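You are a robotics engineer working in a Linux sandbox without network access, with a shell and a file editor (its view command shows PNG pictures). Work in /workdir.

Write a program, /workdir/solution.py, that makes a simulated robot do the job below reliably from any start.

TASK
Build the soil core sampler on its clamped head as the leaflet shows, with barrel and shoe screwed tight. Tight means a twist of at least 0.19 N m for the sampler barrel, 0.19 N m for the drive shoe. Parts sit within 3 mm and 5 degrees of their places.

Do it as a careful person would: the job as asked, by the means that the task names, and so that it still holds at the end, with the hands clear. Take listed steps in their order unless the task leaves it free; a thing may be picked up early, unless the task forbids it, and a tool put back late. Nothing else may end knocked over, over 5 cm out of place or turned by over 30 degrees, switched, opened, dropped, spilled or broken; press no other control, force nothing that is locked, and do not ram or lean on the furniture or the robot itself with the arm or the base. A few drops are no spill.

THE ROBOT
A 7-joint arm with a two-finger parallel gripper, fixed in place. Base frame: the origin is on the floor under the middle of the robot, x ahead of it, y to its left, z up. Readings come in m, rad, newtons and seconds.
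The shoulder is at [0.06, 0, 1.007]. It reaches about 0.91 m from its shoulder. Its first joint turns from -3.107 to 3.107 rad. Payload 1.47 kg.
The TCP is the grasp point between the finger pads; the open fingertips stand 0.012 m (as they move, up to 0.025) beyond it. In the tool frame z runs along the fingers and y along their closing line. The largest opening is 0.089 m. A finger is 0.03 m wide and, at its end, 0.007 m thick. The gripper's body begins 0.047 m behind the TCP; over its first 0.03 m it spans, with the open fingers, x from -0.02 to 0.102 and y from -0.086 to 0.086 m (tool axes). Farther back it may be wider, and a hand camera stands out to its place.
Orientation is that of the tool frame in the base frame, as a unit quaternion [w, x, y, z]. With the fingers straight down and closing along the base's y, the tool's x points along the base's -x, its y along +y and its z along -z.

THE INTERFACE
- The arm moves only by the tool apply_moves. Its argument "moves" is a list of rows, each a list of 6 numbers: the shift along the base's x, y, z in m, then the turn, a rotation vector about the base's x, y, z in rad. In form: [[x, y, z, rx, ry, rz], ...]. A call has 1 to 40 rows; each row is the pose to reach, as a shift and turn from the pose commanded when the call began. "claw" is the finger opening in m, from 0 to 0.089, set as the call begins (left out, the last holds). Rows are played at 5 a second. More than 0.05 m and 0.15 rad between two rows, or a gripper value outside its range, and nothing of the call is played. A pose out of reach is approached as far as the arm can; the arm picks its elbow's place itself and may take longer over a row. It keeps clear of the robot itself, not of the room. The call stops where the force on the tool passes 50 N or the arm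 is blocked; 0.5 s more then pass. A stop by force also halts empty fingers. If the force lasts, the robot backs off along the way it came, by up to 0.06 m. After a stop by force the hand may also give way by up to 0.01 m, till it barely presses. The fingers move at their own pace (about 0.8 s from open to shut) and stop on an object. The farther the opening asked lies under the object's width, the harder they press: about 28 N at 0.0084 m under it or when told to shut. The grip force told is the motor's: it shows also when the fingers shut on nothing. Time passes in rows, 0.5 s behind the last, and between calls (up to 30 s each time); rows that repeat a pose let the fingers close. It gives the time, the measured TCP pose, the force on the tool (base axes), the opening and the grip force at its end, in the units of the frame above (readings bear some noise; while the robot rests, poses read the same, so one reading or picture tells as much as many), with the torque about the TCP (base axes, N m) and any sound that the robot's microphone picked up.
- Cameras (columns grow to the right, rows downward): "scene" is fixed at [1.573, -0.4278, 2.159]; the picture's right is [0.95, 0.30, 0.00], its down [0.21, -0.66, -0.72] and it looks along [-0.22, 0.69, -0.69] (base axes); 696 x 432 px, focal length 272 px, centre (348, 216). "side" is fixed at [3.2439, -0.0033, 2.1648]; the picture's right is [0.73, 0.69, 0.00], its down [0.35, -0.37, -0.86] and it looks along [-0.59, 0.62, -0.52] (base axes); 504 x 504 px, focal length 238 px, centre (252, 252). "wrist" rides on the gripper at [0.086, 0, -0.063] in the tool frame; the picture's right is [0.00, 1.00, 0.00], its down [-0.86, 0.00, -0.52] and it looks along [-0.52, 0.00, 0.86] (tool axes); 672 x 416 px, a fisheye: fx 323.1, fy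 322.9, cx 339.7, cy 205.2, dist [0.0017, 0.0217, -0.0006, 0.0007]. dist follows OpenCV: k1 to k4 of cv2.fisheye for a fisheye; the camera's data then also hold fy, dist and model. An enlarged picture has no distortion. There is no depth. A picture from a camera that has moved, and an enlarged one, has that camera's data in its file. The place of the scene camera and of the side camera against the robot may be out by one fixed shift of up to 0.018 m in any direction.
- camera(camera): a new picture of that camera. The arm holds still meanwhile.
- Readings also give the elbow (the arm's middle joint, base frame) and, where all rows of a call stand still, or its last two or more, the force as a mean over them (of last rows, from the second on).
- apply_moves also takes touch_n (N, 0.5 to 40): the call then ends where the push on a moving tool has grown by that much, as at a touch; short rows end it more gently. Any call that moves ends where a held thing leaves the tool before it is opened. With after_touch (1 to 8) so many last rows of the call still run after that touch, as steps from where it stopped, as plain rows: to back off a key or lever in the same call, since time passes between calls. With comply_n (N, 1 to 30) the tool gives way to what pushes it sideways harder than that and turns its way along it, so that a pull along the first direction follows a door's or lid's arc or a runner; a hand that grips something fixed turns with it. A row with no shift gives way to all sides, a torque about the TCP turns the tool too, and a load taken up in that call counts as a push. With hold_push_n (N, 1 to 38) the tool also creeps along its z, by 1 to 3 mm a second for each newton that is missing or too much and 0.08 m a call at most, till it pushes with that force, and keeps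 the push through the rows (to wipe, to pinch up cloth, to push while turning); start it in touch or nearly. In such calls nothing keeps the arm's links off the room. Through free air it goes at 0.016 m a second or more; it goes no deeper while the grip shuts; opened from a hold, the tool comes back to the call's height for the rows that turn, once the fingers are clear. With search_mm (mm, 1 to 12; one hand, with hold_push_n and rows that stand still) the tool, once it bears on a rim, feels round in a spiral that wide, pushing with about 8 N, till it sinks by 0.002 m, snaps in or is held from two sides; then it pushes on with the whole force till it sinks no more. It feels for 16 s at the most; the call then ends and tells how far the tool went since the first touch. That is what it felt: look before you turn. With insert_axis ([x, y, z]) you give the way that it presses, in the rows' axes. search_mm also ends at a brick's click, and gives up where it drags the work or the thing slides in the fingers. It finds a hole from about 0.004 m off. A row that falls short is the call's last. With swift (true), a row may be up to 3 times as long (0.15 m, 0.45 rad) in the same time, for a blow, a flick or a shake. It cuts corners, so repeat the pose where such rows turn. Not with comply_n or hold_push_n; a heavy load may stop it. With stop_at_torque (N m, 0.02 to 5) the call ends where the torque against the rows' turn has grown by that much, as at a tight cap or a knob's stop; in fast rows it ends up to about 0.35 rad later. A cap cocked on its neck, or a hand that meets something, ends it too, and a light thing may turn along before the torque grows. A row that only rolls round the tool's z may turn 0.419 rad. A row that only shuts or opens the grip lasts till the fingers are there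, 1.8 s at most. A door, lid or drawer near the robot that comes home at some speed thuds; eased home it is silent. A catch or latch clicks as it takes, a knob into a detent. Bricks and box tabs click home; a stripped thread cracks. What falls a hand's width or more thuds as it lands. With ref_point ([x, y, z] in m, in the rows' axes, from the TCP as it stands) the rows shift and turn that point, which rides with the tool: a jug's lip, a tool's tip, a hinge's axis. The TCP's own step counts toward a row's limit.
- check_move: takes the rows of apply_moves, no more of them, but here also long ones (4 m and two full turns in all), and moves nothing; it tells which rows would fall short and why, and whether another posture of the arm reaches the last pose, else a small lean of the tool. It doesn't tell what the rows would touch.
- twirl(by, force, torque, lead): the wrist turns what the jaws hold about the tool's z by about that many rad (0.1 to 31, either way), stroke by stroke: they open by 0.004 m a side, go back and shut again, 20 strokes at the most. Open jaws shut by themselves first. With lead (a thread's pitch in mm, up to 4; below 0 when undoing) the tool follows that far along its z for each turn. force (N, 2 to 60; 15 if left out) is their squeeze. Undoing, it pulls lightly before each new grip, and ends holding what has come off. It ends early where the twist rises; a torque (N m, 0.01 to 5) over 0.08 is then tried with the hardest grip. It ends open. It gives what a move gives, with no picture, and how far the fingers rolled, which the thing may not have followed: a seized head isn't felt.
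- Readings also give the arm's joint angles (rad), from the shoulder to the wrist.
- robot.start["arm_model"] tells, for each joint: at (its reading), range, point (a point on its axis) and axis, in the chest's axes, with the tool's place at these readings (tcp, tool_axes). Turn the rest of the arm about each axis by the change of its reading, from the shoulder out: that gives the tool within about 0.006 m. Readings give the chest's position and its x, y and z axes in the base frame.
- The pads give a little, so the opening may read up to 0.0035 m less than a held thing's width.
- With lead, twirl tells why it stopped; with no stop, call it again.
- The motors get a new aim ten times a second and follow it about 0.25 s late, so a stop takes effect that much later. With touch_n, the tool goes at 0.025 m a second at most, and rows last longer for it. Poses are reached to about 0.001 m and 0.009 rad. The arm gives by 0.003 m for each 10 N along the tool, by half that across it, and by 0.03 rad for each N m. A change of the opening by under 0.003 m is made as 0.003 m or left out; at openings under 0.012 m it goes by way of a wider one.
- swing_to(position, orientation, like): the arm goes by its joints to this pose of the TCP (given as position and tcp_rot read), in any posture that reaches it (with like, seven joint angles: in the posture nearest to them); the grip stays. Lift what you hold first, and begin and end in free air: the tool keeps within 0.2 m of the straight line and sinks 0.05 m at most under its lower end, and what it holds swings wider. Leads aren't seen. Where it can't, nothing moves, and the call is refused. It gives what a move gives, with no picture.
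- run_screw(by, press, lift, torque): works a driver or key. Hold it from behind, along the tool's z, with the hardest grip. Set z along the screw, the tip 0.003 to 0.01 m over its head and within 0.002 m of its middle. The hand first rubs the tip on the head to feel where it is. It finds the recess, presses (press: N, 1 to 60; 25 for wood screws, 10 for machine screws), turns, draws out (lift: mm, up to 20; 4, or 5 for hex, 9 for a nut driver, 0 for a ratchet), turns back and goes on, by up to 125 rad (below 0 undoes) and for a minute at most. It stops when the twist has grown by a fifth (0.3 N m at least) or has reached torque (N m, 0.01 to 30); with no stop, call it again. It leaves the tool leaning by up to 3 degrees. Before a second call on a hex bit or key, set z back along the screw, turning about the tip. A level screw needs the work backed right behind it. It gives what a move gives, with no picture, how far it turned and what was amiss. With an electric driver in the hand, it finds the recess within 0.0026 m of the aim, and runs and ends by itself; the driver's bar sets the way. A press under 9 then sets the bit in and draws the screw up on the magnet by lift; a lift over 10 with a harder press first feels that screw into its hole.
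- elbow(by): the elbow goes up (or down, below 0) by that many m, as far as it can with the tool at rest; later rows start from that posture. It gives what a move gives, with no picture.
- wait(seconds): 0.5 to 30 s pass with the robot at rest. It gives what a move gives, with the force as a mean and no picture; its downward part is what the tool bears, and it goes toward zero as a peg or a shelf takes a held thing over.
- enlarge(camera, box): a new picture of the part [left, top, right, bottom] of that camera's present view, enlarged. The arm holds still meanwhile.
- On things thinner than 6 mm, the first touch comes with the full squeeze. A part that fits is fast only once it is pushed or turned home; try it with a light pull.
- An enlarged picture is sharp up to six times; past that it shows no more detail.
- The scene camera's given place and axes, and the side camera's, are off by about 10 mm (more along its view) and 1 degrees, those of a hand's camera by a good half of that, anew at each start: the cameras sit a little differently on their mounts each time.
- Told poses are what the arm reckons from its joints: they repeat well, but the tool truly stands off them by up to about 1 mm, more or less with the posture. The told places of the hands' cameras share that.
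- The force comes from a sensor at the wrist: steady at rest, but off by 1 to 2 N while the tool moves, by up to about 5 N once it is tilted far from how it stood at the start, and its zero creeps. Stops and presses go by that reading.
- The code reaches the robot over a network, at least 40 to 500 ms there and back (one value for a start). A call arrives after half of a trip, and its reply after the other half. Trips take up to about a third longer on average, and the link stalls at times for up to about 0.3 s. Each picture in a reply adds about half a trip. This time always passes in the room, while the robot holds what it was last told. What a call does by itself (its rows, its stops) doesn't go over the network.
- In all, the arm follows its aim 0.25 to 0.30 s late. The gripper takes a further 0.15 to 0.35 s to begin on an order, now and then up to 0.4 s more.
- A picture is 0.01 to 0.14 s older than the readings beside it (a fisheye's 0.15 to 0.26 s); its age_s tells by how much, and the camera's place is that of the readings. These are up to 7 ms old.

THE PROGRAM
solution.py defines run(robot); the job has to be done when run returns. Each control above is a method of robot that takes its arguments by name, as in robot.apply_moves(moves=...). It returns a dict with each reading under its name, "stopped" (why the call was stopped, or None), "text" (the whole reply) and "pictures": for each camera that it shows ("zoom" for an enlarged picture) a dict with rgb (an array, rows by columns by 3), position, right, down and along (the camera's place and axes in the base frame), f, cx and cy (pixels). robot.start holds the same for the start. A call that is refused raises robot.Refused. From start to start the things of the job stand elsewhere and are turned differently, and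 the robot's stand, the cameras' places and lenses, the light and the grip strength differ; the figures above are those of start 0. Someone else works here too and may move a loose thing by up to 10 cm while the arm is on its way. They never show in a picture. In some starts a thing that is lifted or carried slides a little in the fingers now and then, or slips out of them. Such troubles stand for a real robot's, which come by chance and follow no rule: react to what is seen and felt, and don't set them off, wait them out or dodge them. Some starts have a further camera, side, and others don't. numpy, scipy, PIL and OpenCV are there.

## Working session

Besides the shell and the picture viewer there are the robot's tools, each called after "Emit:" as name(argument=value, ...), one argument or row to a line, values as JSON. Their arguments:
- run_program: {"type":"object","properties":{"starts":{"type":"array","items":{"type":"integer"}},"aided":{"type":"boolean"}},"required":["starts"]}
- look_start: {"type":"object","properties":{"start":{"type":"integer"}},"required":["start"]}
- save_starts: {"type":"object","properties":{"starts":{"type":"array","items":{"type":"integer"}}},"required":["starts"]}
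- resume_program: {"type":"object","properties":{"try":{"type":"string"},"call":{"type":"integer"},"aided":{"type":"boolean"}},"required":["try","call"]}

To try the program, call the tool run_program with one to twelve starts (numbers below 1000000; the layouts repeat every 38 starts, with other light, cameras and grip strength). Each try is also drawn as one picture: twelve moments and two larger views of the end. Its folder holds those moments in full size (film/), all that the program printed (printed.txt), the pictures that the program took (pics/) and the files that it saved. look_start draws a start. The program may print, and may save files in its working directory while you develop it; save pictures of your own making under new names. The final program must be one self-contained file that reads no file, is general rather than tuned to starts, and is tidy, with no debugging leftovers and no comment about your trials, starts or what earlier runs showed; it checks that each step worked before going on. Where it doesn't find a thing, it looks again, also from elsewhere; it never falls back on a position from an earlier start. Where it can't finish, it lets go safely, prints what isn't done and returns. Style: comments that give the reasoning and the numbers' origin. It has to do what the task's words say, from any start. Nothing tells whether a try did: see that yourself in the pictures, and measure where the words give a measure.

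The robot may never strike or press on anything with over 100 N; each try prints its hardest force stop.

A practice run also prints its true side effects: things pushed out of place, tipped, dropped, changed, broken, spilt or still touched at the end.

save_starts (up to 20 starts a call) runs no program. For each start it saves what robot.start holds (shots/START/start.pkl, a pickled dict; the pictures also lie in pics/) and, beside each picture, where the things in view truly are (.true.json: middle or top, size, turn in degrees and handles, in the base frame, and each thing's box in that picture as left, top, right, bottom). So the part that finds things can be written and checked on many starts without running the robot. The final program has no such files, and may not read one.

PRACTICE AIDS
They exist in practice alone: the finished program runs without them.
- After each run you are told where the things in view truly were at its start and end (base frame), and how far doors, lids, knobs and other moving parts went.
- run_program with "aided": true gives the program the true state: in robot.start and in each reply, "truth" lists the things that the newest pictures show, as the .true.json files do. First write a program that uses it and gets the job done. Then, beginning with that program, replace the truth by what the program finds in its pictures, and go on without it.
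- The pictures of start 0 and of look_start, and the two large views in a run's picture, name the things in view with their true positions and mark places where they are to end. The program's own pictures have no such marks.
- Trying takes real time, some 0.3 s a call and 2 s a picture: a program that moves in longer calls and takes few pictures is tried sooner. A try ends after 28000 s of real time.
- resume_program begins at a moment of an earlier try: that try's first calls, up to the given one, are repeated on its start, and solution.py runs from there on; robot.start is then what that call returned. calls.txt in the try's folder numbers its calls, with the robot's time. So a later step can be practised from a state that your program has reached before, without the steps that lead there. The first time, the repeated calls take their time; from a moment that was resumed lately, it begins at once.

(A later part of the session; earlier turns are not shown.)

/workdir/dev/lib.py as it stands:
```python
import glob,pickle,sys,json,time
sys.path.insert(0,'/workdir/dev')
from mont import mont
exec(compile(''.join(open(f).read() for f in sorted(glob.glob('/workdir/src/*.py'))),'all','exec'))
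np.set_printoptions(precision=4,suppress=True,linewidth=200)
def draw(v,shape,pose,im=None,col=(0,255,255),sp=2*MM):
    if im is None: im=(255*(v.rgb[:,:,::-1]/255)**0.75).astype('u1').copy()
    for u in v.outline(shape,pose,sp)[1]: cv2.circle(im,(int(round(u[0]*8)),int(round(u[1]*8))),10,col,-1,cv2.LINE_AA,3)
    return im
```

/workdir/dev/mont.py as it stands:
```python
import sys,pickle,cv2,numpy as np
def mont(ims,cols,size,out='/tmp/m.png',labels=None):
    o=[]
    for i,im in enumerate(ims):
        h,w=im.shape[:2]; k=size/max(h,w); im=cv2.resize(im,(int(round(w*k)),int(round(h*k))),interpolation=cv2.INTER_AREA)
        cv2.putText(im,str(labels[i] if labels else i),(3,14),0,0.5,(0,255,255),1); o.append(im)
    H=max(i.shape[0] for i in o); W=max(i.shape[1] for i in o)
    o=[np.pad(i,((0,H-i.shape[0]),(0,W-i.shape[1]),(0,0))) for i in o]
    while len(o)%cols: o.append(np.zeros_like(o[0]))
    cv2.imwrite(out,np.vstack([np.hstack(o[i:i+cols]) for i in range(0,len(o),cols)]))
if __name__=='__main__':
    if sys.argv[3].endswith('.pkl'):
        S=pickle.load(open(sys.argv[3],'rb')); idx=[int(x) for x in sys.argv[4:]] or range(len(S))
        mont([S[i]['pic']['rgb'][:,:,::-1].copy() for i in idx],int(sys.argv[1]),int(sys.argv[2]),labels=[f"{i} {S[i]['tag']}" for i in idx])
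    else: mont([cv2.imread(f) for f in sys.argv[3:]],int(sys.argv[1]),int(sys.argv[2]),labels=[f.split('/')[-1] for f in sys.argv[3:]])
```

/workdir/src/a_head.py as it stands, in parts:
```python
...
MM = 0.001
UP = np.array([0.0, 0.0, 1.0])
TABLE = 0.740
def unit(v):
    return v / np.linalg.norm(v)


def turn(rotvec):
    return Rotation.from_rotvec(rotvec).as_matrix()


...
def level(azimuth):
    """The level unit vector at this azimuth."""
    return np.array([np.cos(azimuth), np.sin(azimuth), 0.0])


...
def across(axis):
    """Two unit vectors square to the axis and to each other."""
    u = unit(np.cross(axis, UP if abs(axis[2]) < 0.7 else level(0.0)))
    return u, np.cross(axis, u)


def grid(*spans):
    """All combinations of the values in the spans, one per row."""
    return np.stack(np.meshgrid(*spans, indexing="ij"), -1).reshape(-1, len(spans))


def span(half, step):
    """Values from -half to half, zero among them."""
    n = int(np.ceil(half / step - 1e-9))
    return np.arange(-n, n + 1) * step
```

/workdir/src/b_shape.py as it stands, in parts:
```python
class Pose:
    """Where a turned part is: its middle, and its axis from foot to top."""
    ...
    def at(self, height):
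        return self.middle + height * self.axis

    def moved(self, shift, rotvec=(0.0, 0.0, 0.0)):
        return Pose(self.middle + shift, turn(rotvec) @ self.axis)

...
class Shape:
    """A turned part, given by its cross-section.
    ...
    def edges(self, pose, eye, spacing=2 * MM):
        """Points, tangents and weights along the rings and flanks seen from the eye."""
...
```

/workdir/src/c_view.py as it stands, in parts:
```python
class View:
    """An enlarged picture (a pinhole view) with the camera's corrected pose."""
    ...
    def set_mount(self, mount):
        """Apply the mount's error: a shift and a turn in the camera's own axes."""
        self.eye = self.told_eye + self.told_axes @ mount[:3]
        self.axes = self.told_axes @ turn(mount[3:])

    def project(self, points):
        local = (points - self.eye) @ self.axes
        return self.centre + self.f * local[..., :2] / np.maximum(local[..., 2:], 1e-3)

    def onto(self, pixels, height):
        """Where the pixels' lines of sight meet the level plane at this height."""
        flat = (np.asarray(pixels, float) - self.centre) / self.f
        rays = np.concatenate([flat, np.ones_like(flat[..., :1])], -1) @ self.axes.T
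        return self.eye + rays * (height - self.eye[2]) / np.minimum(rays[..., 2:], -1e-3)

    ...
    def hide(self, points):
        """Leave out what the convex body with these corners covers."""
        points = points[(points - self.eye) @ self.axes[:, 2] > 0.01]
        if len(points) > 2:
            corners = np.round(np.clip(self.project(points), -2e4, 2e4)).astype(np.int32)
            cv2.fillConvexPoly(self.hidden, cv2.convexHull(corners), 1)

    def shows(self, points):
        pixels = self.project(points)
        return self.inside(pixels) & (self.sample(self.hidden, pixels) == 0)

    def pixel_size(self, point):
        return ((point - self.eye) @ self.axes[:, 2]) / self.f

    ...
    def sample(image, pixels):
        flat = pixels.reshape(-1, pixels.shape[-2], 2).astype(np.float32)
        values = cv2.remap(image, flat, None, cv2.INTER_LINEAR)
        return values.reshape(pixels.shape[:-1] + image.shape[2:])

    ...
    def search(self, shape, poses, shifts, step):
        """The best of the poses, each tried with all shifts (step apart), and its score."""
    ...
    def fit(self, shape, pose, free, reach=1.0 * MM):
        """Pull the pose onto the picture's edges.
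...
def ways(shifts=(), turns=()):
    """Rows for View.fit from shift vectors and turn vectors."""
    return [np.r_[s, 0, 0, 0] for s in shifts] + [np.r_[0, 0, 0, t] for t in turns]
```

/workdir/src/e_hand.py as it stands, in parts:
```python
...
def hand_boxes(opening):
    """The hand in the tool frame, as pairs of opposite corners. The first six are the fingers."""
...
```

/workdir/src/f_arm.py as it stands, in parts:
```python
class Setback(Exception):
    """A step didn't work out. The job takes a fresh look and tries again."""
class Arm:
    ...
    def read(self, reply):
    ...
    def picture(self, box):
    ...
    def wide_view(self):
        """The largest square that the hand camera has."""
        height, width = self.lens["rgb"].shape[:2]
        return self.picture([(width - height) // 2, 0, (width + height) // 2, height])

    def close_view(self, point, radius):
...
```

View /tmp/m.png

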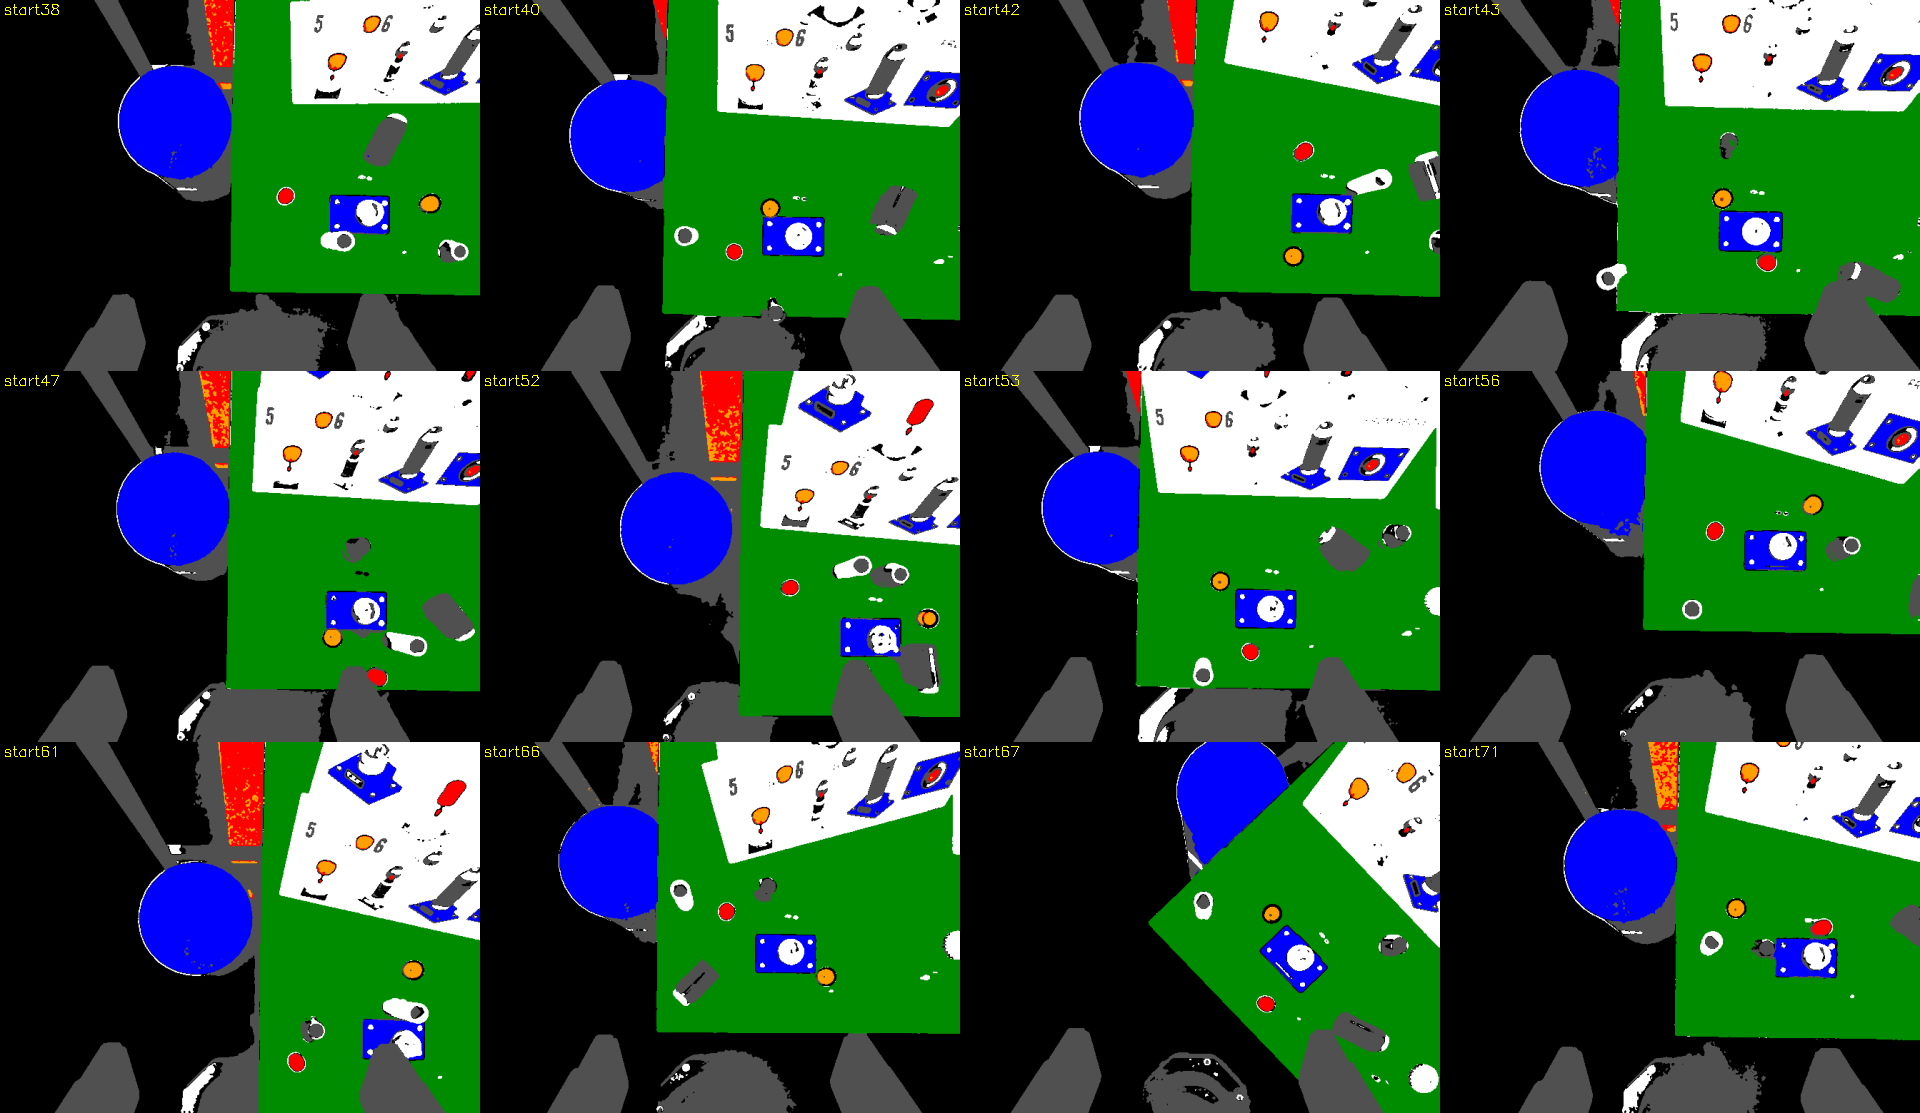

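```bash
cd /workdir; cat > src/d_parts.py <<'E'
class Part:
    """One part of the sampler. Lengths are given in mm, heights above the table.

    entry: where its foot meets what it goes on. rest: where it comes to stand
    when pushed on. seat: where it ends, lower than rest if it is screwed.
    grips: where the fingers take it, as (height on the part, depth of the
    fingertips beyond that point).
    """

    def __init__(self, name, colour, entry, rest, seat, grips, outline, slopes=(90, 0, -90)):
        self.name, self.colour, self.shape = name, colour, Shape(outline)
        self.entry, self.rest, self.seat = TABLE + np.array([entry, rest, seat]) * MM
        self.screwed = seat < rest
        self.grips = np.array(grips) * MM
        self.slopes = np.radians(slopes)  # of its axis when it lies on the table, the usual one first
        self.width = 2 * self.shape.radius
        self.opening = self.width + 14 * MM


# The cross-sections were measured in close pictures. The head's starts on the clamp's block.
HEAD = Shape([(0, 0), (22.5, 0), (22.5, 11, 0.5), (21.5, 12, 0.5), (19, 12), (19, 22), (18.8, 23, 0.5),
              (18, 24, 1), (16.1, 24, 1), (15.3, 23.2, 0.5), (15.3, 12), (4, 12), (4, 27.5, 0.7),
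              (3, 28.5, 1), (0, 28.5)])
PLATE = np.array([54.5, 34.0, 8.0]) * MM  # half length, half width and height
BLOCK = np.array([29.0, 29.0, 30.0]) * MM
BOLT = np.array([46.0, 23.0, 13.0]) * MM

# In the leaflet's order. The grips leave free what has to go into the part below.
PISTON = Part("ejector piston", "red", 58.5, 42, 42, [(19, 5), (12, 5), (6, 5)],
              [(4, 0), (12.3, 0, 1), (12.4, 17, 0.5), (12.35, 22, 1), (10.35, 24, 1), (0, 24), (0, 17), (4, 17)])
LINER = Part("core liner", "white", 66, 42, 42, [(62, 12), (50, 7), (20, 7)],
             [(12.7, 0.8), (13.4, 0, 0.7), (15, 0, 1), (15, 79.2, 1), (14.3, 80, 0.7), (13.4, 80, 1),
              (12.7, 79.2, 0.7)])
BARREL = Part("sampler barrel", "dark", 122, 48, 42, [(42, 12), (42, 8), (54, 10), (30, 10)],
              [(20.3, 0, 0.7), (22.9, 0, 1), (23.2, 11.4, 0.5), (23.1, 40), (23.4, 40), (23.4, 65),
               (23.1, 69.2, 0.7), (22.3, 70, 1), (19, 70), (18.9, 78.5, 0.5), (17.7, 80, 1), (16, 80, 1),
               (15.3, 79.2, 0.5), (15.3, 14), (19.5, 13), (19.5, 1)], slopes=(0, 90, -90))
CATCHER = Part("core catcher", "orange", 122, 115, 115, [(12, 3.3), (12.5, 2), (11.5, 5)],
               [(10.1, 0), (12.25, 0, 1), (12.25, 7.4), (15.05, 7.4, 1), (15, 14.7, 1), (14.2, 15.5, 1),
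                (10.9, 15.5, 1), (10.1, 14.7, 0.7)], slopes=(90, 0, 20, -90))
SHOE = Part("drive shoe", "dark", 131, 118, 112, [(12, 7), (14, 4), (11, 11)],
            [(20.3, 0, 0.7), (23.3, 0, 1), (23.5, 17.6, 0.3), (23.35, 19.3, 1), (13.55, 38, 1), (12.1, 38, 1),
             (11.3, 37, 0.7), (11.3, 25), (19.5, 12), (19.5, 1)], slopes=(90, 0, -27, -90))
PARTS = [PISTON, LINER, BARREL, CATCHER, SHOE]


E
cat > src/g_scene.py <<'E'
def outside(excess):
    """The distance to a body, from how far a point lies beyond each of its bounds."""
    return np.linalg.norm(np.maximum(excess, 0.0), axis=-1) + np.minimum(excess.max(-1), 0.0)


class Block:
    """A box, given by its middle, its axes (columns) and half its size."""

    def __init__(self, middle, axes, half):
        self.middle, self.axes, self.half = middle, axes, np.array(half)

    def gap(self, points):
        return outside(np.abs((points - self.middle) @ self.axes) - self.half)

    def corners(self, margin=0.0):
        return self.middle + grid(*zip(-self.half - margin, self.half + margin)) @ self.axes.T


class Drum:
    """A cylinder."""

    def __init__(self, pose, radius, half):
        self.pose, self.radius, self.half = pose, radius, half

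    @classmethod
    def round(cls, part, pose):
        return cls(pose, part.shape.radius, part.shape.half)

    def gap(self, points):
        local = points - self.pose.middle
        z = local @ self.pose.axis
        r = np.sqrt(np.maximum((local ** 2).sum(-1) - z ** 2, 0.0))
        return outside(np.stack([r - self.radius, np.abs(z) - self.half], -1))

    def corners(self, margin=0.0):
        u, v = across(self.pose.axis)
        t, z = grid(np.arange(16) * np.pi / 8, [-1.0, 0.0, 1.0]).T[..., None]
        return self.pose.at(z * (self.half + margin)) + (self.radius + margin) * (np.cos(t) * u + np.sin(t) * v)


class Patch:
    """Things of unknown form, taken as solid up to a top over their cells of the table."""

    def __init__(self, cells, mask, top):
        self.origin, self.cell, self.top = cells[0, 0, :2], cells[1, 0, 0] - cells[0, 0, 0], top
        self.distance = self.cell * np.minimum(cv2.distanceTransform(np.uint8(~mask), cv2.DIST_L2, 5), 1e3)

    def gap(self, points):
        index = np.clip(np.round((points[..., :2] - self.origin) / self.cell), 0, len(self.distance) - 1).astype(int)
        return np.hypot(self.distance[index[..., 0], index[..., 1]], np.maximum(points[..., 2] - self.top, 0.0))


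def clamp_solids(head, yaw):
    """The plate, the block, the bolts and the head on them."""
    foot, axes = np.r_[head.middle[:2], TABLE], turn(yaw * UP)
    bolts = [Drum(Pose(foot + axes @ (BOLT * [x, y, 0])), 5.5 * MM, BOLT[2]) for x in (-1, 1) for y in (-1, 1)]
    return [Block(foot + UP * size[2] / 2, axes, size * [1, 1, 0.5]) for size in (PLATE, BLOCK)] + bolts + [
        Drum(Pose(head.at(6 * MM - HEAD.half)), HEAD.radius, 6 * MM),
        Drum(Pose(head.at(18 * MM - HEAD.half)), 19 * MM, 6 * MM),
        Drum(head, 4 * MM, HEAD.half)]


def opened(mask, size):
    """The mask without what is thinner than size."""
    kernel = cv2.getStructuringElement(cv2.MORPH_ELLIPSE, (size, size))
    return cv2.morphologyEx(np.uint8(mask), cv2.MORPH_OPEN, kernel) > 0


def grown(mask, by):
    return cv2.dilate(np.uint8(mask), cv2.getStructuringElement(cv2.MORPH_ELLIPSE, (2 * by + 1,) * 2)) > 0


def hull_of(mask):
    hull = np.zeros(mask.shape, np.uint8)
    if mask.any():
        cv2.fillConvexPoly(hull, cv2.convexHull(cv2.findNonZero(np.uint8(mask))), 1)
    return hull > 0


def sort_colours(view):
    """Masks of a wide view by colour.

    Tones are logarithms of red and blue to green and of the brightness, less
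    those of the green table, so that the light's colour and strength drop out.
    """
    logs = np.log(cv2.GaussianBlur(view.rgb, (0, 0), 1.0) + 4)
    tones = logs[..., [0, 2, 1]] - logs[..., 1:2] * [1, 1, 0]
    greenish = opened((tones[..., :2] < -0.03).all(-1) & (tones[..., 2] > 3.6), 5)
    if greenish.mean() < 0.02:
        raise Setback("the table isn't in view")
    red, blue, light = (tones - np.median(tones[greenish], 0)).transpose(2, 0, 1)
    green = opened((np.abs(red) < 0.07) & (np.abs(blue) < 0.08) & (light > -0.8), 3)
    white = (red > 0.07) & (red < 0.3) & (blue > -0.02) & (blue < 0.25) & (light > -0.5)
    # A leaflet is white, with its drawings filled in, and far wider than any part.
    paper = np.zeros(white.shape, np.uint8)
    cv2.drawContours(paper, cv2.findContours(np.uint8(white), cv2.RETR_EXTERNAL, cv2.CHAIN_APPROX_SIMPLE)[0], -1, 1, -1)
    paper = (paper > 0) & grown(opened(paper, 61), 14)
    # Parts that stand at the table's edge reach out over it in the picture.
    top = grown(hull_of(opened(green, 9)), 20) & ~paper & (view.hidden == 0)
    masks = {"red": (red > 0.55) & (blue > -0.28), "orange": (red > 0.55) & (blue <= -0.28),
             "blue": (red < 0.1) & (blue > 0.2), "white": opened(white, 3),
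             "dark": (light < -0.45) & (red < 0.3) & (blue < 0.2)}
    return {"green": green, "paper": paper, **{name: mask & top for name, mask in masks.items()}}


def clamp_yaw(sights, head):
    """The plate's direction: blue just inside its rim, the table's green just outside."""
    yaws = np.radians(np.arange(180.0))
    square = np.concatenate([grid([-1, 1], span(1, 0.1), [0]), grid(span(1, 0.1), [-1, 1], [0])])
    scores = np.zeros(len(yaws))
    for view, masks in sights:
        for colour, margin in (("blue", -2 * MM), ("green", 2 * MM)):
            rims = (square * (PLATE + margin)) @ turn(yaws[:, None] * UP).transpose(0, 2, 1)
            pixels = view.project(np.r_[head.middle[:2], TABLE + PLATE[2]] + rims)
            scores += view.sample(np.float32(masks[colour]), pixels).sum(1)
    return yaws[sum(np.roll(scores, i) for i in range(-2, 3)).argmax()]


def leaflet_slabs(edge):
    """The leaflets, from points along their front edges.

    They are 0.265 m high and lean back by 27 degrees, of which 24 are relied on.
    """
    slabs, lean, length, thickness = [], np.radians(24), 0.30, 0.30
    normals = np.array([level(a) for a in np.radians(np.arange(0, 180, 0.5))])
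    while len(edge) > 50:
        bins = np.round(edge @ normals.T / (4 * MM)).astype(int)
        votes = np.array([np.bincount(b - bins.min(), minlength=np.ptp(bins) + 1) for b in bins.T])
        i, j = np.unravel_index(votes.argmax(), votes.shape)
        on_line = np.abs(bins[:, i] - bins.min() - j) <= 2
        back = normals[i] * np.sign(j + bins.min())  # away from the robot
        along = np.cross(UP, back)
        # Of stretches more than 6 cm apart, the one with most points is the edge.
        places = np.sort(edge[on_line] @ along)
        places = max(np.split(places, np.flatnonzero(np.diff(places) > 0.06) + 1), key=len)
        if np.ptp(places) < 0.1:
            break
        on_line &= (edge @ along >= places[0] - MM) & (edge @ along <= places[-1] + MM)
        foot = back * np.median(edge[on_line] @ back) + along * (places[0] + places[-1]) / 2 + TABLE * UP
        axes = turn(along * lean) @ np.column_stack([back, along, UP])
        slabs.append(Block(foot + axes @ [thickness / 2, 0, length / 2], axes,
                           [thickness / 2, np.ptp(places) / 2 + 0.01, length / 2]))
        edge = edge[~on_line]
    return slabs


class Scene:
    """The table and whatever stands on it besides the known solids, from wide views.

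    A cell of the table is free if any view shows green there. Of the others,
    the white ones belong to a leaflet, and the rest to things as high as the
    gearbox (0.075 m) at most.
    """

    def __init__(self, sights, centre, known):
        steps = span(0.5, 2.5 * MM)
        cells = (np.r_[centre[:2], TABLE] + grid(steps, steps, [0.0])).reshape(len(steps), len(steps), 3)
        seen, free, white, border = np.zeros((4,) + cells.shape[:2], int)
        for view, masks in sights:
            for solid in known:
                view.hide(solid.corners(4 * MM))
            shown = view.shows(cells)
            green, paper = (shown & (view.sample(np.uint8(masks[c]), view.project(cells)) > 0) for c in ("green", "paper"))
            seen, free, white = seen + shown, free + green, white + paper
            border += grown(green, 2) & grown(paper, 2)
        table = hull_of(opened(free > 0, 5))
        # Only an edge that touches the table is at the same place from every side.
        slabs = leaflet_slabs(cells[border > 1] * [1, 1, 0])
        taken = (seen > 0) & (free == 0)
        for slab in slabs:
            local = (cells - slab.middle) @ slab.axes + [slab.half[0], 0, 0]
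            taken &= (local[..., 0] < -6 * MM) | (np.abs(local[..., 1]) > slab.half[1])
        self.solids = slabs + [Patch(cells, opened(taken & (white > 0), 5), TABLE + 0.27),
                               Patch(cells, opened(taken & table, 5), TABLE + 0.08),
                               Block(np.r_[centre[:2], TABLE - 1.0], np.eye(3), [2.0, 2.0, 1.0])]
        # Where a part could be put down: in full view and well in from the table's edge.
        self.spots = cells[::8, ::8][((free > 0) & ~grown(~table, 28))[::8, ::8]]


E
cat > src/h_find.py <<'E'
SURE = 0.6  # a part in its true place has 0.7 or more of its outline on edges, a wrong guess about 0.5


def blobs(mask, size, count):
    """The middles of the densest squares of this size (px) in the mask."""
    density = cv2.GaussianBlur(cv2.blur(np.float32(mask), (size, size)), (0, 0), size / 6)
    middles = []
    while len(middles) < count and density.max() > 0.08:
        middles.append(cv2.minMaxLoc(density)[3])
        cv2.circle(density, middles[-1], size, 0, -1)
    return middles


def resting(shape, point, axis):
    """The pose with this axis in which the shape rests on the table under the point."""
    axis = unit(axis)
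    height = (shape.corners @ [np.linalg.norm(axis[:2]), -axis[2]]).max()
    return Pose([point[0], point[1], TABLE + height], axis)


def level_shifts(reach, step):
    return grid(span(reach, step), span(reach, step), [0.0])


def guess_head(view, masks):
    """Likely poses of the head in a wide view, the best first. It is the white thing on blue."""
    height, guesses = TABLE + BLOCK[2] + HEAD.half, []
    for pixel in blobs(masks["white"] & (cv2.blur(np.float32(masks["blue"]), (71, 71)) > 0.2), 35, 4):
        guesses.append(view.search(HEAD, [Pose(view.onto(pixel, height))], level_shifts(0.02, 1.5 * MM), 1.5 * MM))
    return [pose for pose, _ in sorted(guesses, key=lambda guess: -guess[1])]


def guess_part(part, view, masks, slopes):
    """Likely poses of a part on the table in a wide view, the best first."""
    mask, guesses = masks[part.colour] & (view.hidden == 0), []
    size = int(part.width / view.pixel_size(view.onto(view.centre, TABLE)))
    for pixel in blobs(mask, size, 5):
        for slope in slopes:
            yaws = np.arange(24) * np.pi / 12 if np.cos(slope) > 0.1 else [0.0]
            axes = [np.cos(slope) * level(yaw) + np.sin(slope) * UP for yaw in yaws]
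            point = view.onto(pixel, resting(part.shape, UP, axes[0]).middle[2])
            poses = [resting(part.shape, point, axis) for axis in axes]
            pose, score = view.search(part.shape, poses, level_shifts(0.6 * part.width + 4 * MM, 2 * MM), 2 * MM)
            # The colour is to fill the guess, though holes and gleams have others.
            filling = view.sample(np.float32(mask), view.project(Drum.round(part, pose).corners(-4 * MM))).mean()
            guesses.append((pose, score * min(1.0, 0.5 + 2 * filling)))
    return [pose for pose, score in sorted(guesses, key=lambda guess: -guess[1]) if score > 0.35]


def fit_on_table(shape, view, pose, reach):
    """Refine the pose of something that rests on the table, known to within reach."""
    poses, turns = [pose], 0.015 * np.eye(3)[:2]
    if abs(pose.axis[2]) < 0.9:
        poses = [pose.moved(0.0, UP * yaw) for yaw in span(25 * reach, 0.05)]
        turns = [0.05 * UP, 0.02 * across(pose.axis)[0]]
    pose, _ = view.search(shape, poses, level_shifts(reach, 0.8 * MM), 0.8 * MM)
    return view.fit(shape, pose, ways(np.diag([2.0, 2.0, 0.4]) * MM, turns))


def fit_either_way(shape, view, pose):
    """As fit_on_table, for a guess that may have the ends mixed up."""
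    flipped = resting(shape, pose.middle, pose.axis * ([-1, -1, 1] if abs(pose.axis[2]) < 0.9 else -1))
    fits = [fit_on_table(shape, view, guess, 8 * MM) for guess in (pose, flipped)]
    return fits[int(fits[1][1] > fits[0][1] + 0.05)]


def solve_mount(sightings, head, mount):
    """The camera's mount error and the head's pose that agree best with all views of the head.

    A sighting is a view and the pixel in it of the centre of the head's rim.
    """
    rim = 24 * MM - HEAD.half

    def misses(x):
        point, result = Pose(np.r_[x[6:], head.middle[2]]).at(rim), []
        for view, pixel in sightings:
            view.set_mount(x[:6])
            # The arm knows its place to about 0.4 mm, the mount is off by some 5 mm and 0.6 degrees.
            result.append((view.project(point) - pixel) * view.pixel_size(point) / (0.4 * MM))
        return np.concatenate(result + [x[:3] / (5 * MM), x[3:6] / 0.01])

    x = least_squares(misses, np.r_[mount, head.middle[:2]], loss="soft_l1", f_scale=2.0, x_scale=MM).x
    return x[:6], Pose(np.r_[x[6:], head.middle[2]])


E
cat > /tmp/t4.py <<'E'
exec(open('/workdir/dev/lib.py').read())
F=sorted(glob.glob('runs/013_*/shots.pkl')); ims=[]
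for f in F:
    S=pickle.load(open(f,'rb')); sights=[]; t0=time.time()
    for i in (0,3,4):
        s=S[i]; v=View(s['pic'])
        for low,high in hand_boxes(0.089)[:6]: v.hide(s['p']+grid(*zip(low,high))@s['R'].T)
        sights.append((v,sort_colours(v)))
    v,m=sights[0]; H=guess_head(v,m); head=H[0]; yaw=clamp_yaw(sights,head)
    known=clamp_solids(head,yaw); T={t['name']:t for i in (0,3,4) for t in S[i]['truth']}
    out=f"{f[9:16]} head{head.middle[:2].round(3)} yaw {np.degrees(yaw):.0f}"
    for part in (BARREL,SHOE,LINER,PISTON,CATCHER):
        out+=' | '+part.name.split()[1][:4]; got=None
        for v,m in sights:
            G=guess_part(part,v,m,part.slopes[:1])
            d=[np.linalg.norm(g.middle[:2]-T[part.name]['centre'][:2]) for g in G]
            k=[i for i,x in enumerate(d) if x<0.02]
            out+=f" {k[0] if k else '-'}/{len(G)}"
            if k and got is None: got=G[k[0]]
        if got is not None:
            known.append(Drum.round(part,got))
            for v,m in sights: v.hide(known[-1].corners(2*MM))
    t1=time.time()
    sc=Scene(sights,head.middle,known); print(out,'slabs',len(sc.solids)-3,round(t1-t0,1),round(time.time()-t1,1))
    st=span(0.45,0.002); cells=(np.r_[head.middle[:2],TABLE]+grid(-st,-st,[0.])).reshape(len(st),len(st),3)
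    v=sights[0][0]; im=v.sample(v.rgb,v.project(cells))[:,:,::-1].astype('u1').copy()
    for z,col in ((0.005,(0,0,255)),(0.07,(0,255,255)),(0.2,(255,0,255))):
        g=np.min([s.gap(cells+UP*z) for s in sc.solids[:-1]+known],0)<=0.001
        cv2.drawContours(im,cv2.findContours(np.uint8(g),cv2.RETR_LIST,cv2.CHAIN_APPROX_NONE)[0],-1,col,1)
    ims.append(im)
mont(ims,4,451,labels=[f[9:16] for f in F])
E
python3 /tmp/t4.py
```

```text
start38 head[0.623 0.267] yaw 134 | barr 0/4 0/5 0/3 | shoe 0/2 0/3 0/2 | line -/4 -/2 0/4 | pist 0/3 0/4 0/1 | catc 0/3 0/1 0/1 slabs 1 7.5 0.1
start40 head[0.528 0.294] yaw 135 | barr 1/4 2/5 0/2 | shoe 0/3 2/3 0/1 | line 0/3 0/5 -/2 | pist 0/5 -/1 0/4 | catc 0/1 0/1 0/1 slabs 1 7.2 0.1
start42 head[0.626 0.266] yaw 134 | barr 0/3 0/4 0/5 | shoe 0/3 0/5 0/2 | line -/2 -/4 0/3 | pist 0/4 0/5 0/1 | catc 0/1 0/1 0/1 slabs 1 6.6 0.1
start43 head[0.532 0.309] yaw 132 | barr 2/4 1/4 0/4 | shoe 0/3 0/3 0/2 | line -/1 -/4 -/3 | pist 0/4 -/1 0/3 | catc 0/1 0/2 0/1 slabs 2 7.3 0.2
start47 head[0.589 0.236] yaw 134 | barr 0/2 3/4 0/3 | shoe 0/2 0/5 0/1 | line 0/4 -/0 0/3 | pist 0/4 0/3 -/0 | catc 0/1 0/1 0/1 slabs 1 7.7 0.1
start52 head[0.595 0.156] yaw 135 | barr 0/3 1/2 0/4 | shoe 0/1 0/2 0/1 | line 0/4 0/4 0/4 | pist 0/1 0/5 0/1 | catc 0/1 0/1 0/1 slabs 2 7.5 0.1
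start53 head[0.52  0.302] yaw 135 | barr 3/4 0/4 0/3 | shoe 0/5 0/5 0/2 | line 0/3 -/3 0/2 | pist 0/2 -/1 0/2 | catc 0/1 0/1 0/1 slabs 4 7.4 0.2
start56 head[0.632 0.341] yaw 137 | barr 3/5 1/4 0/2 | shoe 0/4 0/3 0/2 | line -/2 0/4 -/2 | pist 0/4 0/5 0/4 | catc 0/1 0/2 0/2 slabs 1 7.0 0.1
start61 head[0.553 0.116] yaw 132 | barr 0/3 1/3 -/3 | shoe 0/2 0/2 0/2 | line 0/3 -/4 0/4 | pist 0/4 0/5 -/0 | catc 0/1 0/1 0/1 slabs 2 7.6 0.1
start66 head[0.551 0.339] yaw 135 | barr 0/4 0/4 0/3 | shoe 0/5 0/5 0/1 | line -/3 -/4 -/2 | pist 0/5 -/1 0/2 | catc 0/1 0/1 0/1 slabs 2 6.7 0.1
start67 head[0.582 0.294] yaw 89 | barr 0/4 0/4 0/4 | shoe 0/4 0/4 0/1 | line -/2 -/5 -/1 | pist 0/2 2/4 0/4 | catc 0/1 0/1 0/1 slabs 2 6.7 0.1
start71 head[0.622 0.256] yaw 134 | barr 0/4 0/5 0/3 | shoe 0/2 0/3 0/2 | line 0/2 0/3 0/2 | pist 0/2 0/4 0/1 | catc 0/1 0/1 0/1 slabs 2 6.6 0.1
```

View /tmp/m.png

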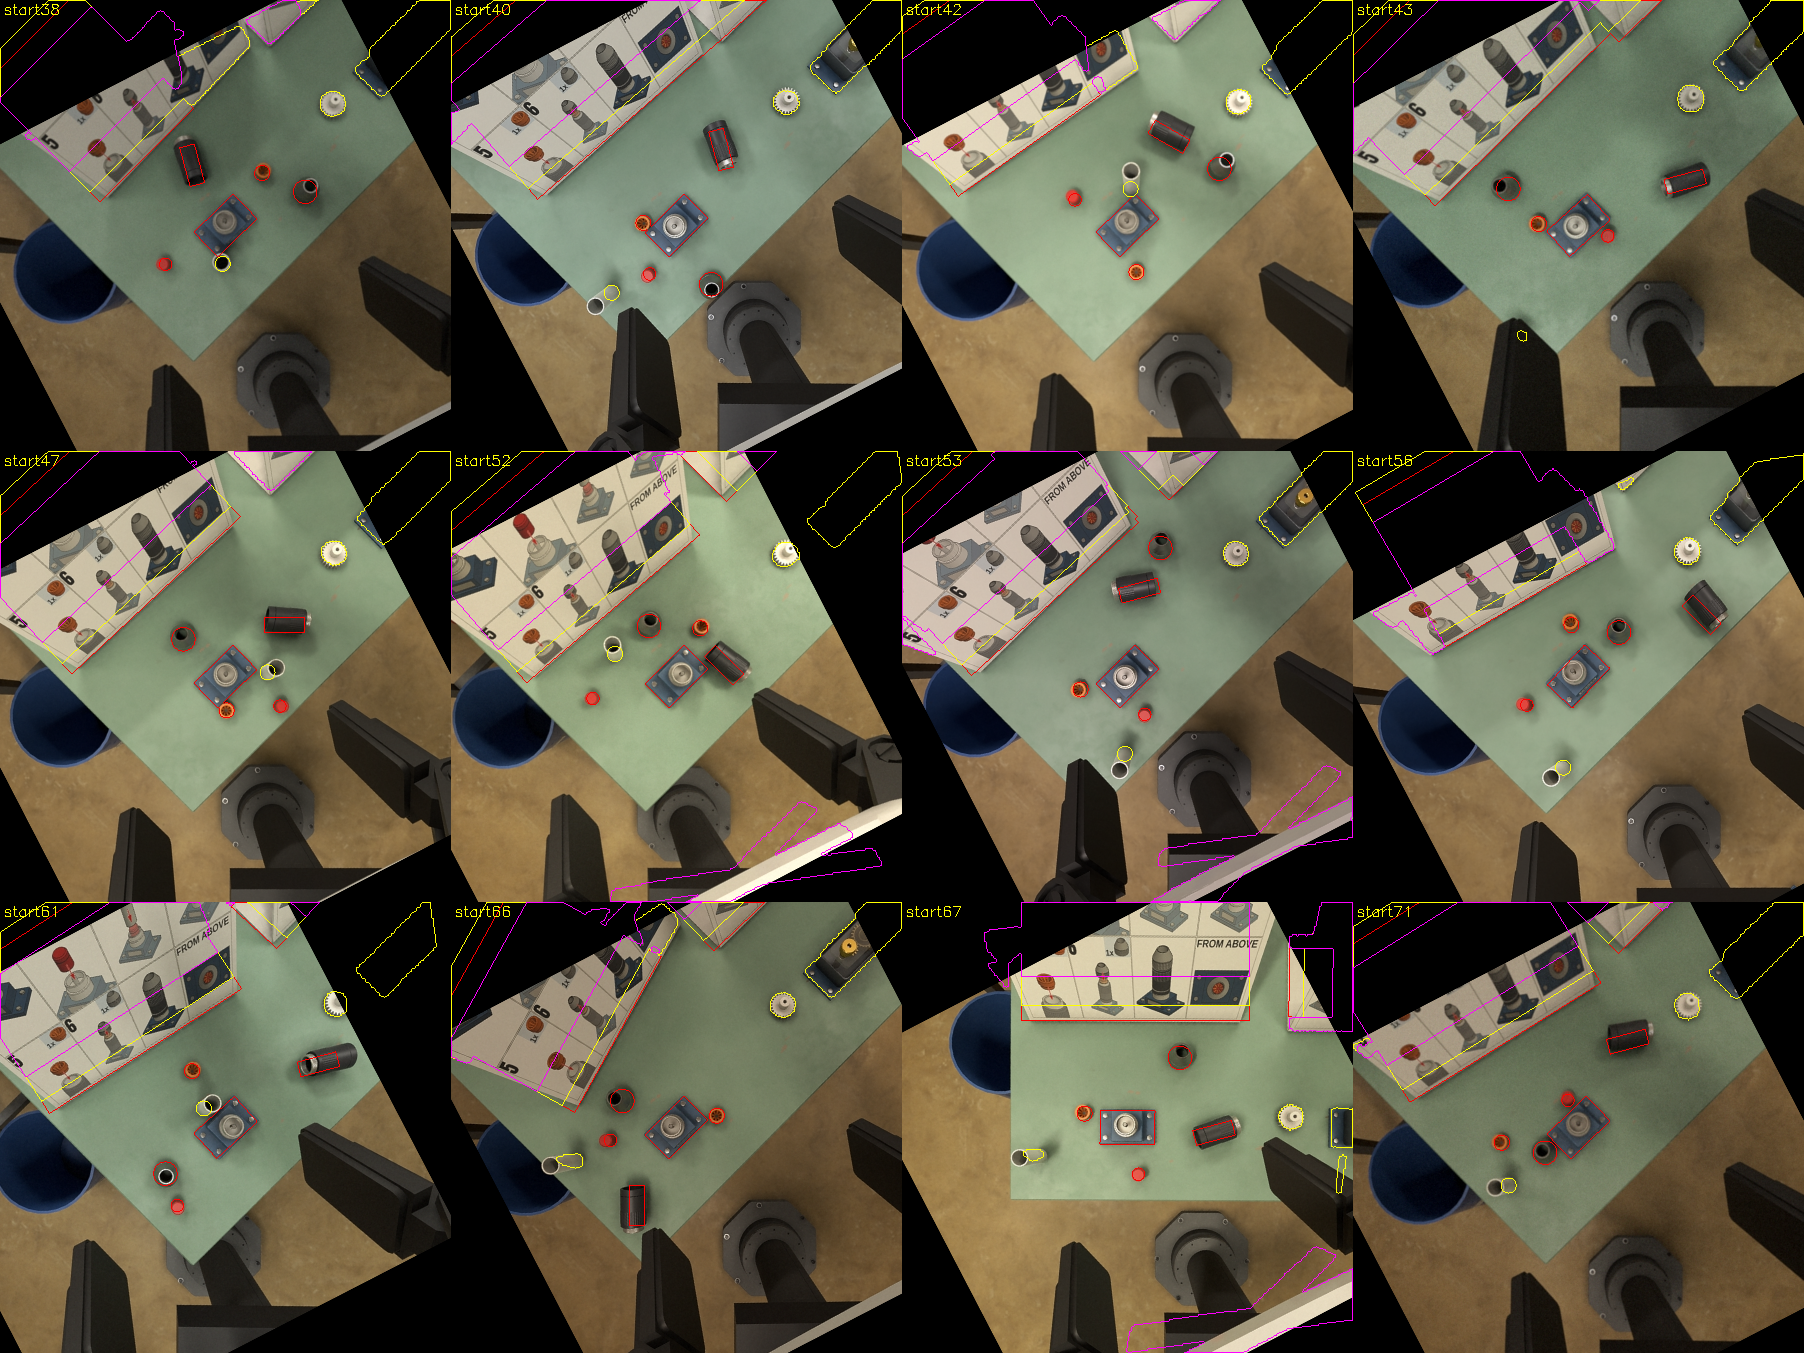

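```bash
cd /workdir; python3 - <<'E'
s=open('src/g_scene.py').read()
old=s[s.index("    # A leaflet is white, with its drawings"):s.index("    # Parts that stand at the table's edge")]
s=s.replace(old,'''    # Leaflets are white, have drawings within their bounds, and are far wider than any part.
    _, labels, stats, _ = cv2.connectedComponentsWithStats(np.uint8(opened(white & (view.hidden == 0), 5)))
    paper = hull_of((labels > 0) & (stats[labels, cv2.CC_STAT_AREA] > 8000)) & ~green
    paper &= grown(opened(paper, 61), 14)
''')
open('src/g_scene.py','w').write(s)
s=open('src/f_arm.py').read()
s=s.replace('''        return self.picture([(width - height) // 2, 0, (width + height) // 2, height])
''','''        view = self.picture([(width - height) // 2, 0, (width + height) // 2, height])
        view.hidden[int(0.83 * len(view.hidden)):] = 1  # the hand's white body may show there
        return view
''')
open('src/f_arm.py','w').write(s)
s=open('/tmp/t4.py').read()
s=s.replace("        sights.append((v,sort","        v.hidden[int(.83*672):]=1\n        sights.append((v,sort")
s=s.replace("    out=f\"","    for v,m in sights:\n        for k in known: v.hide(k.corners(0))\n    out=f\"")
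s=s.replace("            out+=f\" {k[0] if k else '-'}/{len(G)}\"","            out+=f\" {k[0] if k else '-'}/{len(G)}\"\n            if part in(LINER,BARREL) and k!=[0] and part is LINER: out+='(%.2f)'%v.search(part.shape,[Pose(T[part.name]['centre'])],level_shifts(.014,.002),.002)[1]")
open('/tmp/t4.py','w').write(s)
E
python3 /tmp/t4.py
```

```text
start38 head[0.623 0.267] yaw 134 | barr 0/3 0/5 0/3 | shoe 0/2 0/3 0/2 | line -/2(0.94) -/3(0.69) 0/4(0.88) | pist 0/4 0/4 0/1 | catc 0/1 0/1 0/1 slabs 1 7.1 0.1
start40 head[0.528 0.294] yaw 135 | barr 1/4 3/5 0/2 | shoe 0/3 2/4 0/1 | line 0/3(0.77) 0/5(0.72) 0/2(0.89) | pist 0/5 -/1 0/3 | catc 0/1 0/1 0/1 slabs 1 6.3 0.1
start42 head[0.626 0.266] yaw 134 | barr 0/4 0/4 0/5 | shoe 0/3 0/5 0/2 | line -/1(0.81) 0/3 0/4(0.72) | pist 0/3 0/5 0/1 | catc 0/1 0/1 0/1 slabs 1 6.4 0.1
start43 head[0.532 0.309] yaw 132 | barr 2/4 1/4 0/4 | shoe 0/3 0/4 0/2 | line -/0(0.27) -/3(0.38) 0/3(0.71) | pist 0/4 -/1 0/3 | catc 0/1 0/2 0/1 slabs 3 7.4 0.2
start47 head[0.589 0.236] yaw 134 | barr 0/2 3/4 0/2 | shoe 0/2 0/5 0/1 | line 0/3 -/0(0.87) 0/5(0.74) | pist 0/4 0/3 -/0 | catc 0/1 0/1 0/1 slabs 1 8.7 0.2
start52 head[0.595 0.156] yaw 135 | barr 0/3 1/2 0/4 | shoe 0/1 0/2 0/1 | line 0/4 -/0(0.88) 0/4(0.74) | pist 0/1 0/5 0/1 | catc 0/1 0/1 0/1 slabs 1 7.9 0.1
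start53 head[0.52  0.302] yaw 135 | barr 3/4 0/4 0/3 | shoe 0/5 0/5 0/2 | line 0/3(0.78) -/4(0.00) 0/1 | pist 0/2 -/1 0/2 | catc 0/1 0/1 0/1 slabs 4 7.7 0.2
start56 head[0.632 0.341] yaw 137 | barr 1/5 1/4 0/2 | shoe 0/3 0/3 0/2 | line 0/2 0/4 0/2(0.91) | pist 0/5 0/5 0/4 | catc 0/1 0/2 0/2 slabs 1 7.5 0.2
start61 head[0.553 0.116] yaw 132 | barr 0/3 1/3 -/3 | shoe 0/2 0/2 0/1 | line 0/2 -/4(0.84) 0/4(0.87) | pist 0/4 0/5 -/0 | catc 0/1 0/1 0/1 slabs 2 7.6 0.2
start66 head[0.551 0.339] yaw 135 | barr 0/4 0/4 0/3 | shoe 0/4 0/5 0/1 | line 0/4(0.76) -/3(0.00) 0/2 | pist 0/5 -/1 0/2 | catc 0/1 0/1 0/1 slabs 1 7.6 0.1
start67 head[0.582 0.294] yaw 89 | barr 0/4 0/4 0/4 | shoe 0/4 0/4 0/1 | line -/0(0.76) -/5(0.68) 0/3 | pist 0/2 2/3 0/4 | catc 0/1 0/1 0/1 slabs 1 7.4 0.2
start71 head[0.622 0.256] yaw 134 | barr 0/4 0/5 0/3 | shoe 0/1 0/3 0/1 | line -/0(0.78) -/0(0.69) 0/4(0.85) | pist 0/3 0/4 0/1 | catc 0/1 0/1 0/1 slabs 1 7.5 0.1
```

```bash
cd /workdir; cat > /tmp/t5.py <<'E'
exec(open('/workdir/dev/lib.py').read())
ims=[]
for st,i in ((38,0),(71,0),(67,0),(43,0),(53,0),(43,3)):
    S=pickle.load(open(f'runs/013_start{st}/shots.pkl','rb')); s=S[i]; v=View(s['pic'])
    for low,high in hand_boxes(0.089)[:6]: v.hide(s['p']+grid(*zip(low,high))@s['R'].T)
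    v.hidden[int(.83*672):]=1
    m=sort_colours(v); im=v.rgb[:,:,::-1].astype('u1').copy()
    im[m['white']]=(255,0,255); im[m['paper']]//=2; im[v.hidden>0,0]=150
    for p in blobs(m['white'],28,5): cv2.circle(im,p,14,(0,255,255),1)
    ims.append(im)
mont(ims,3,560)
E
python3 /tmp/t5.py
```

```text
(no output)
```

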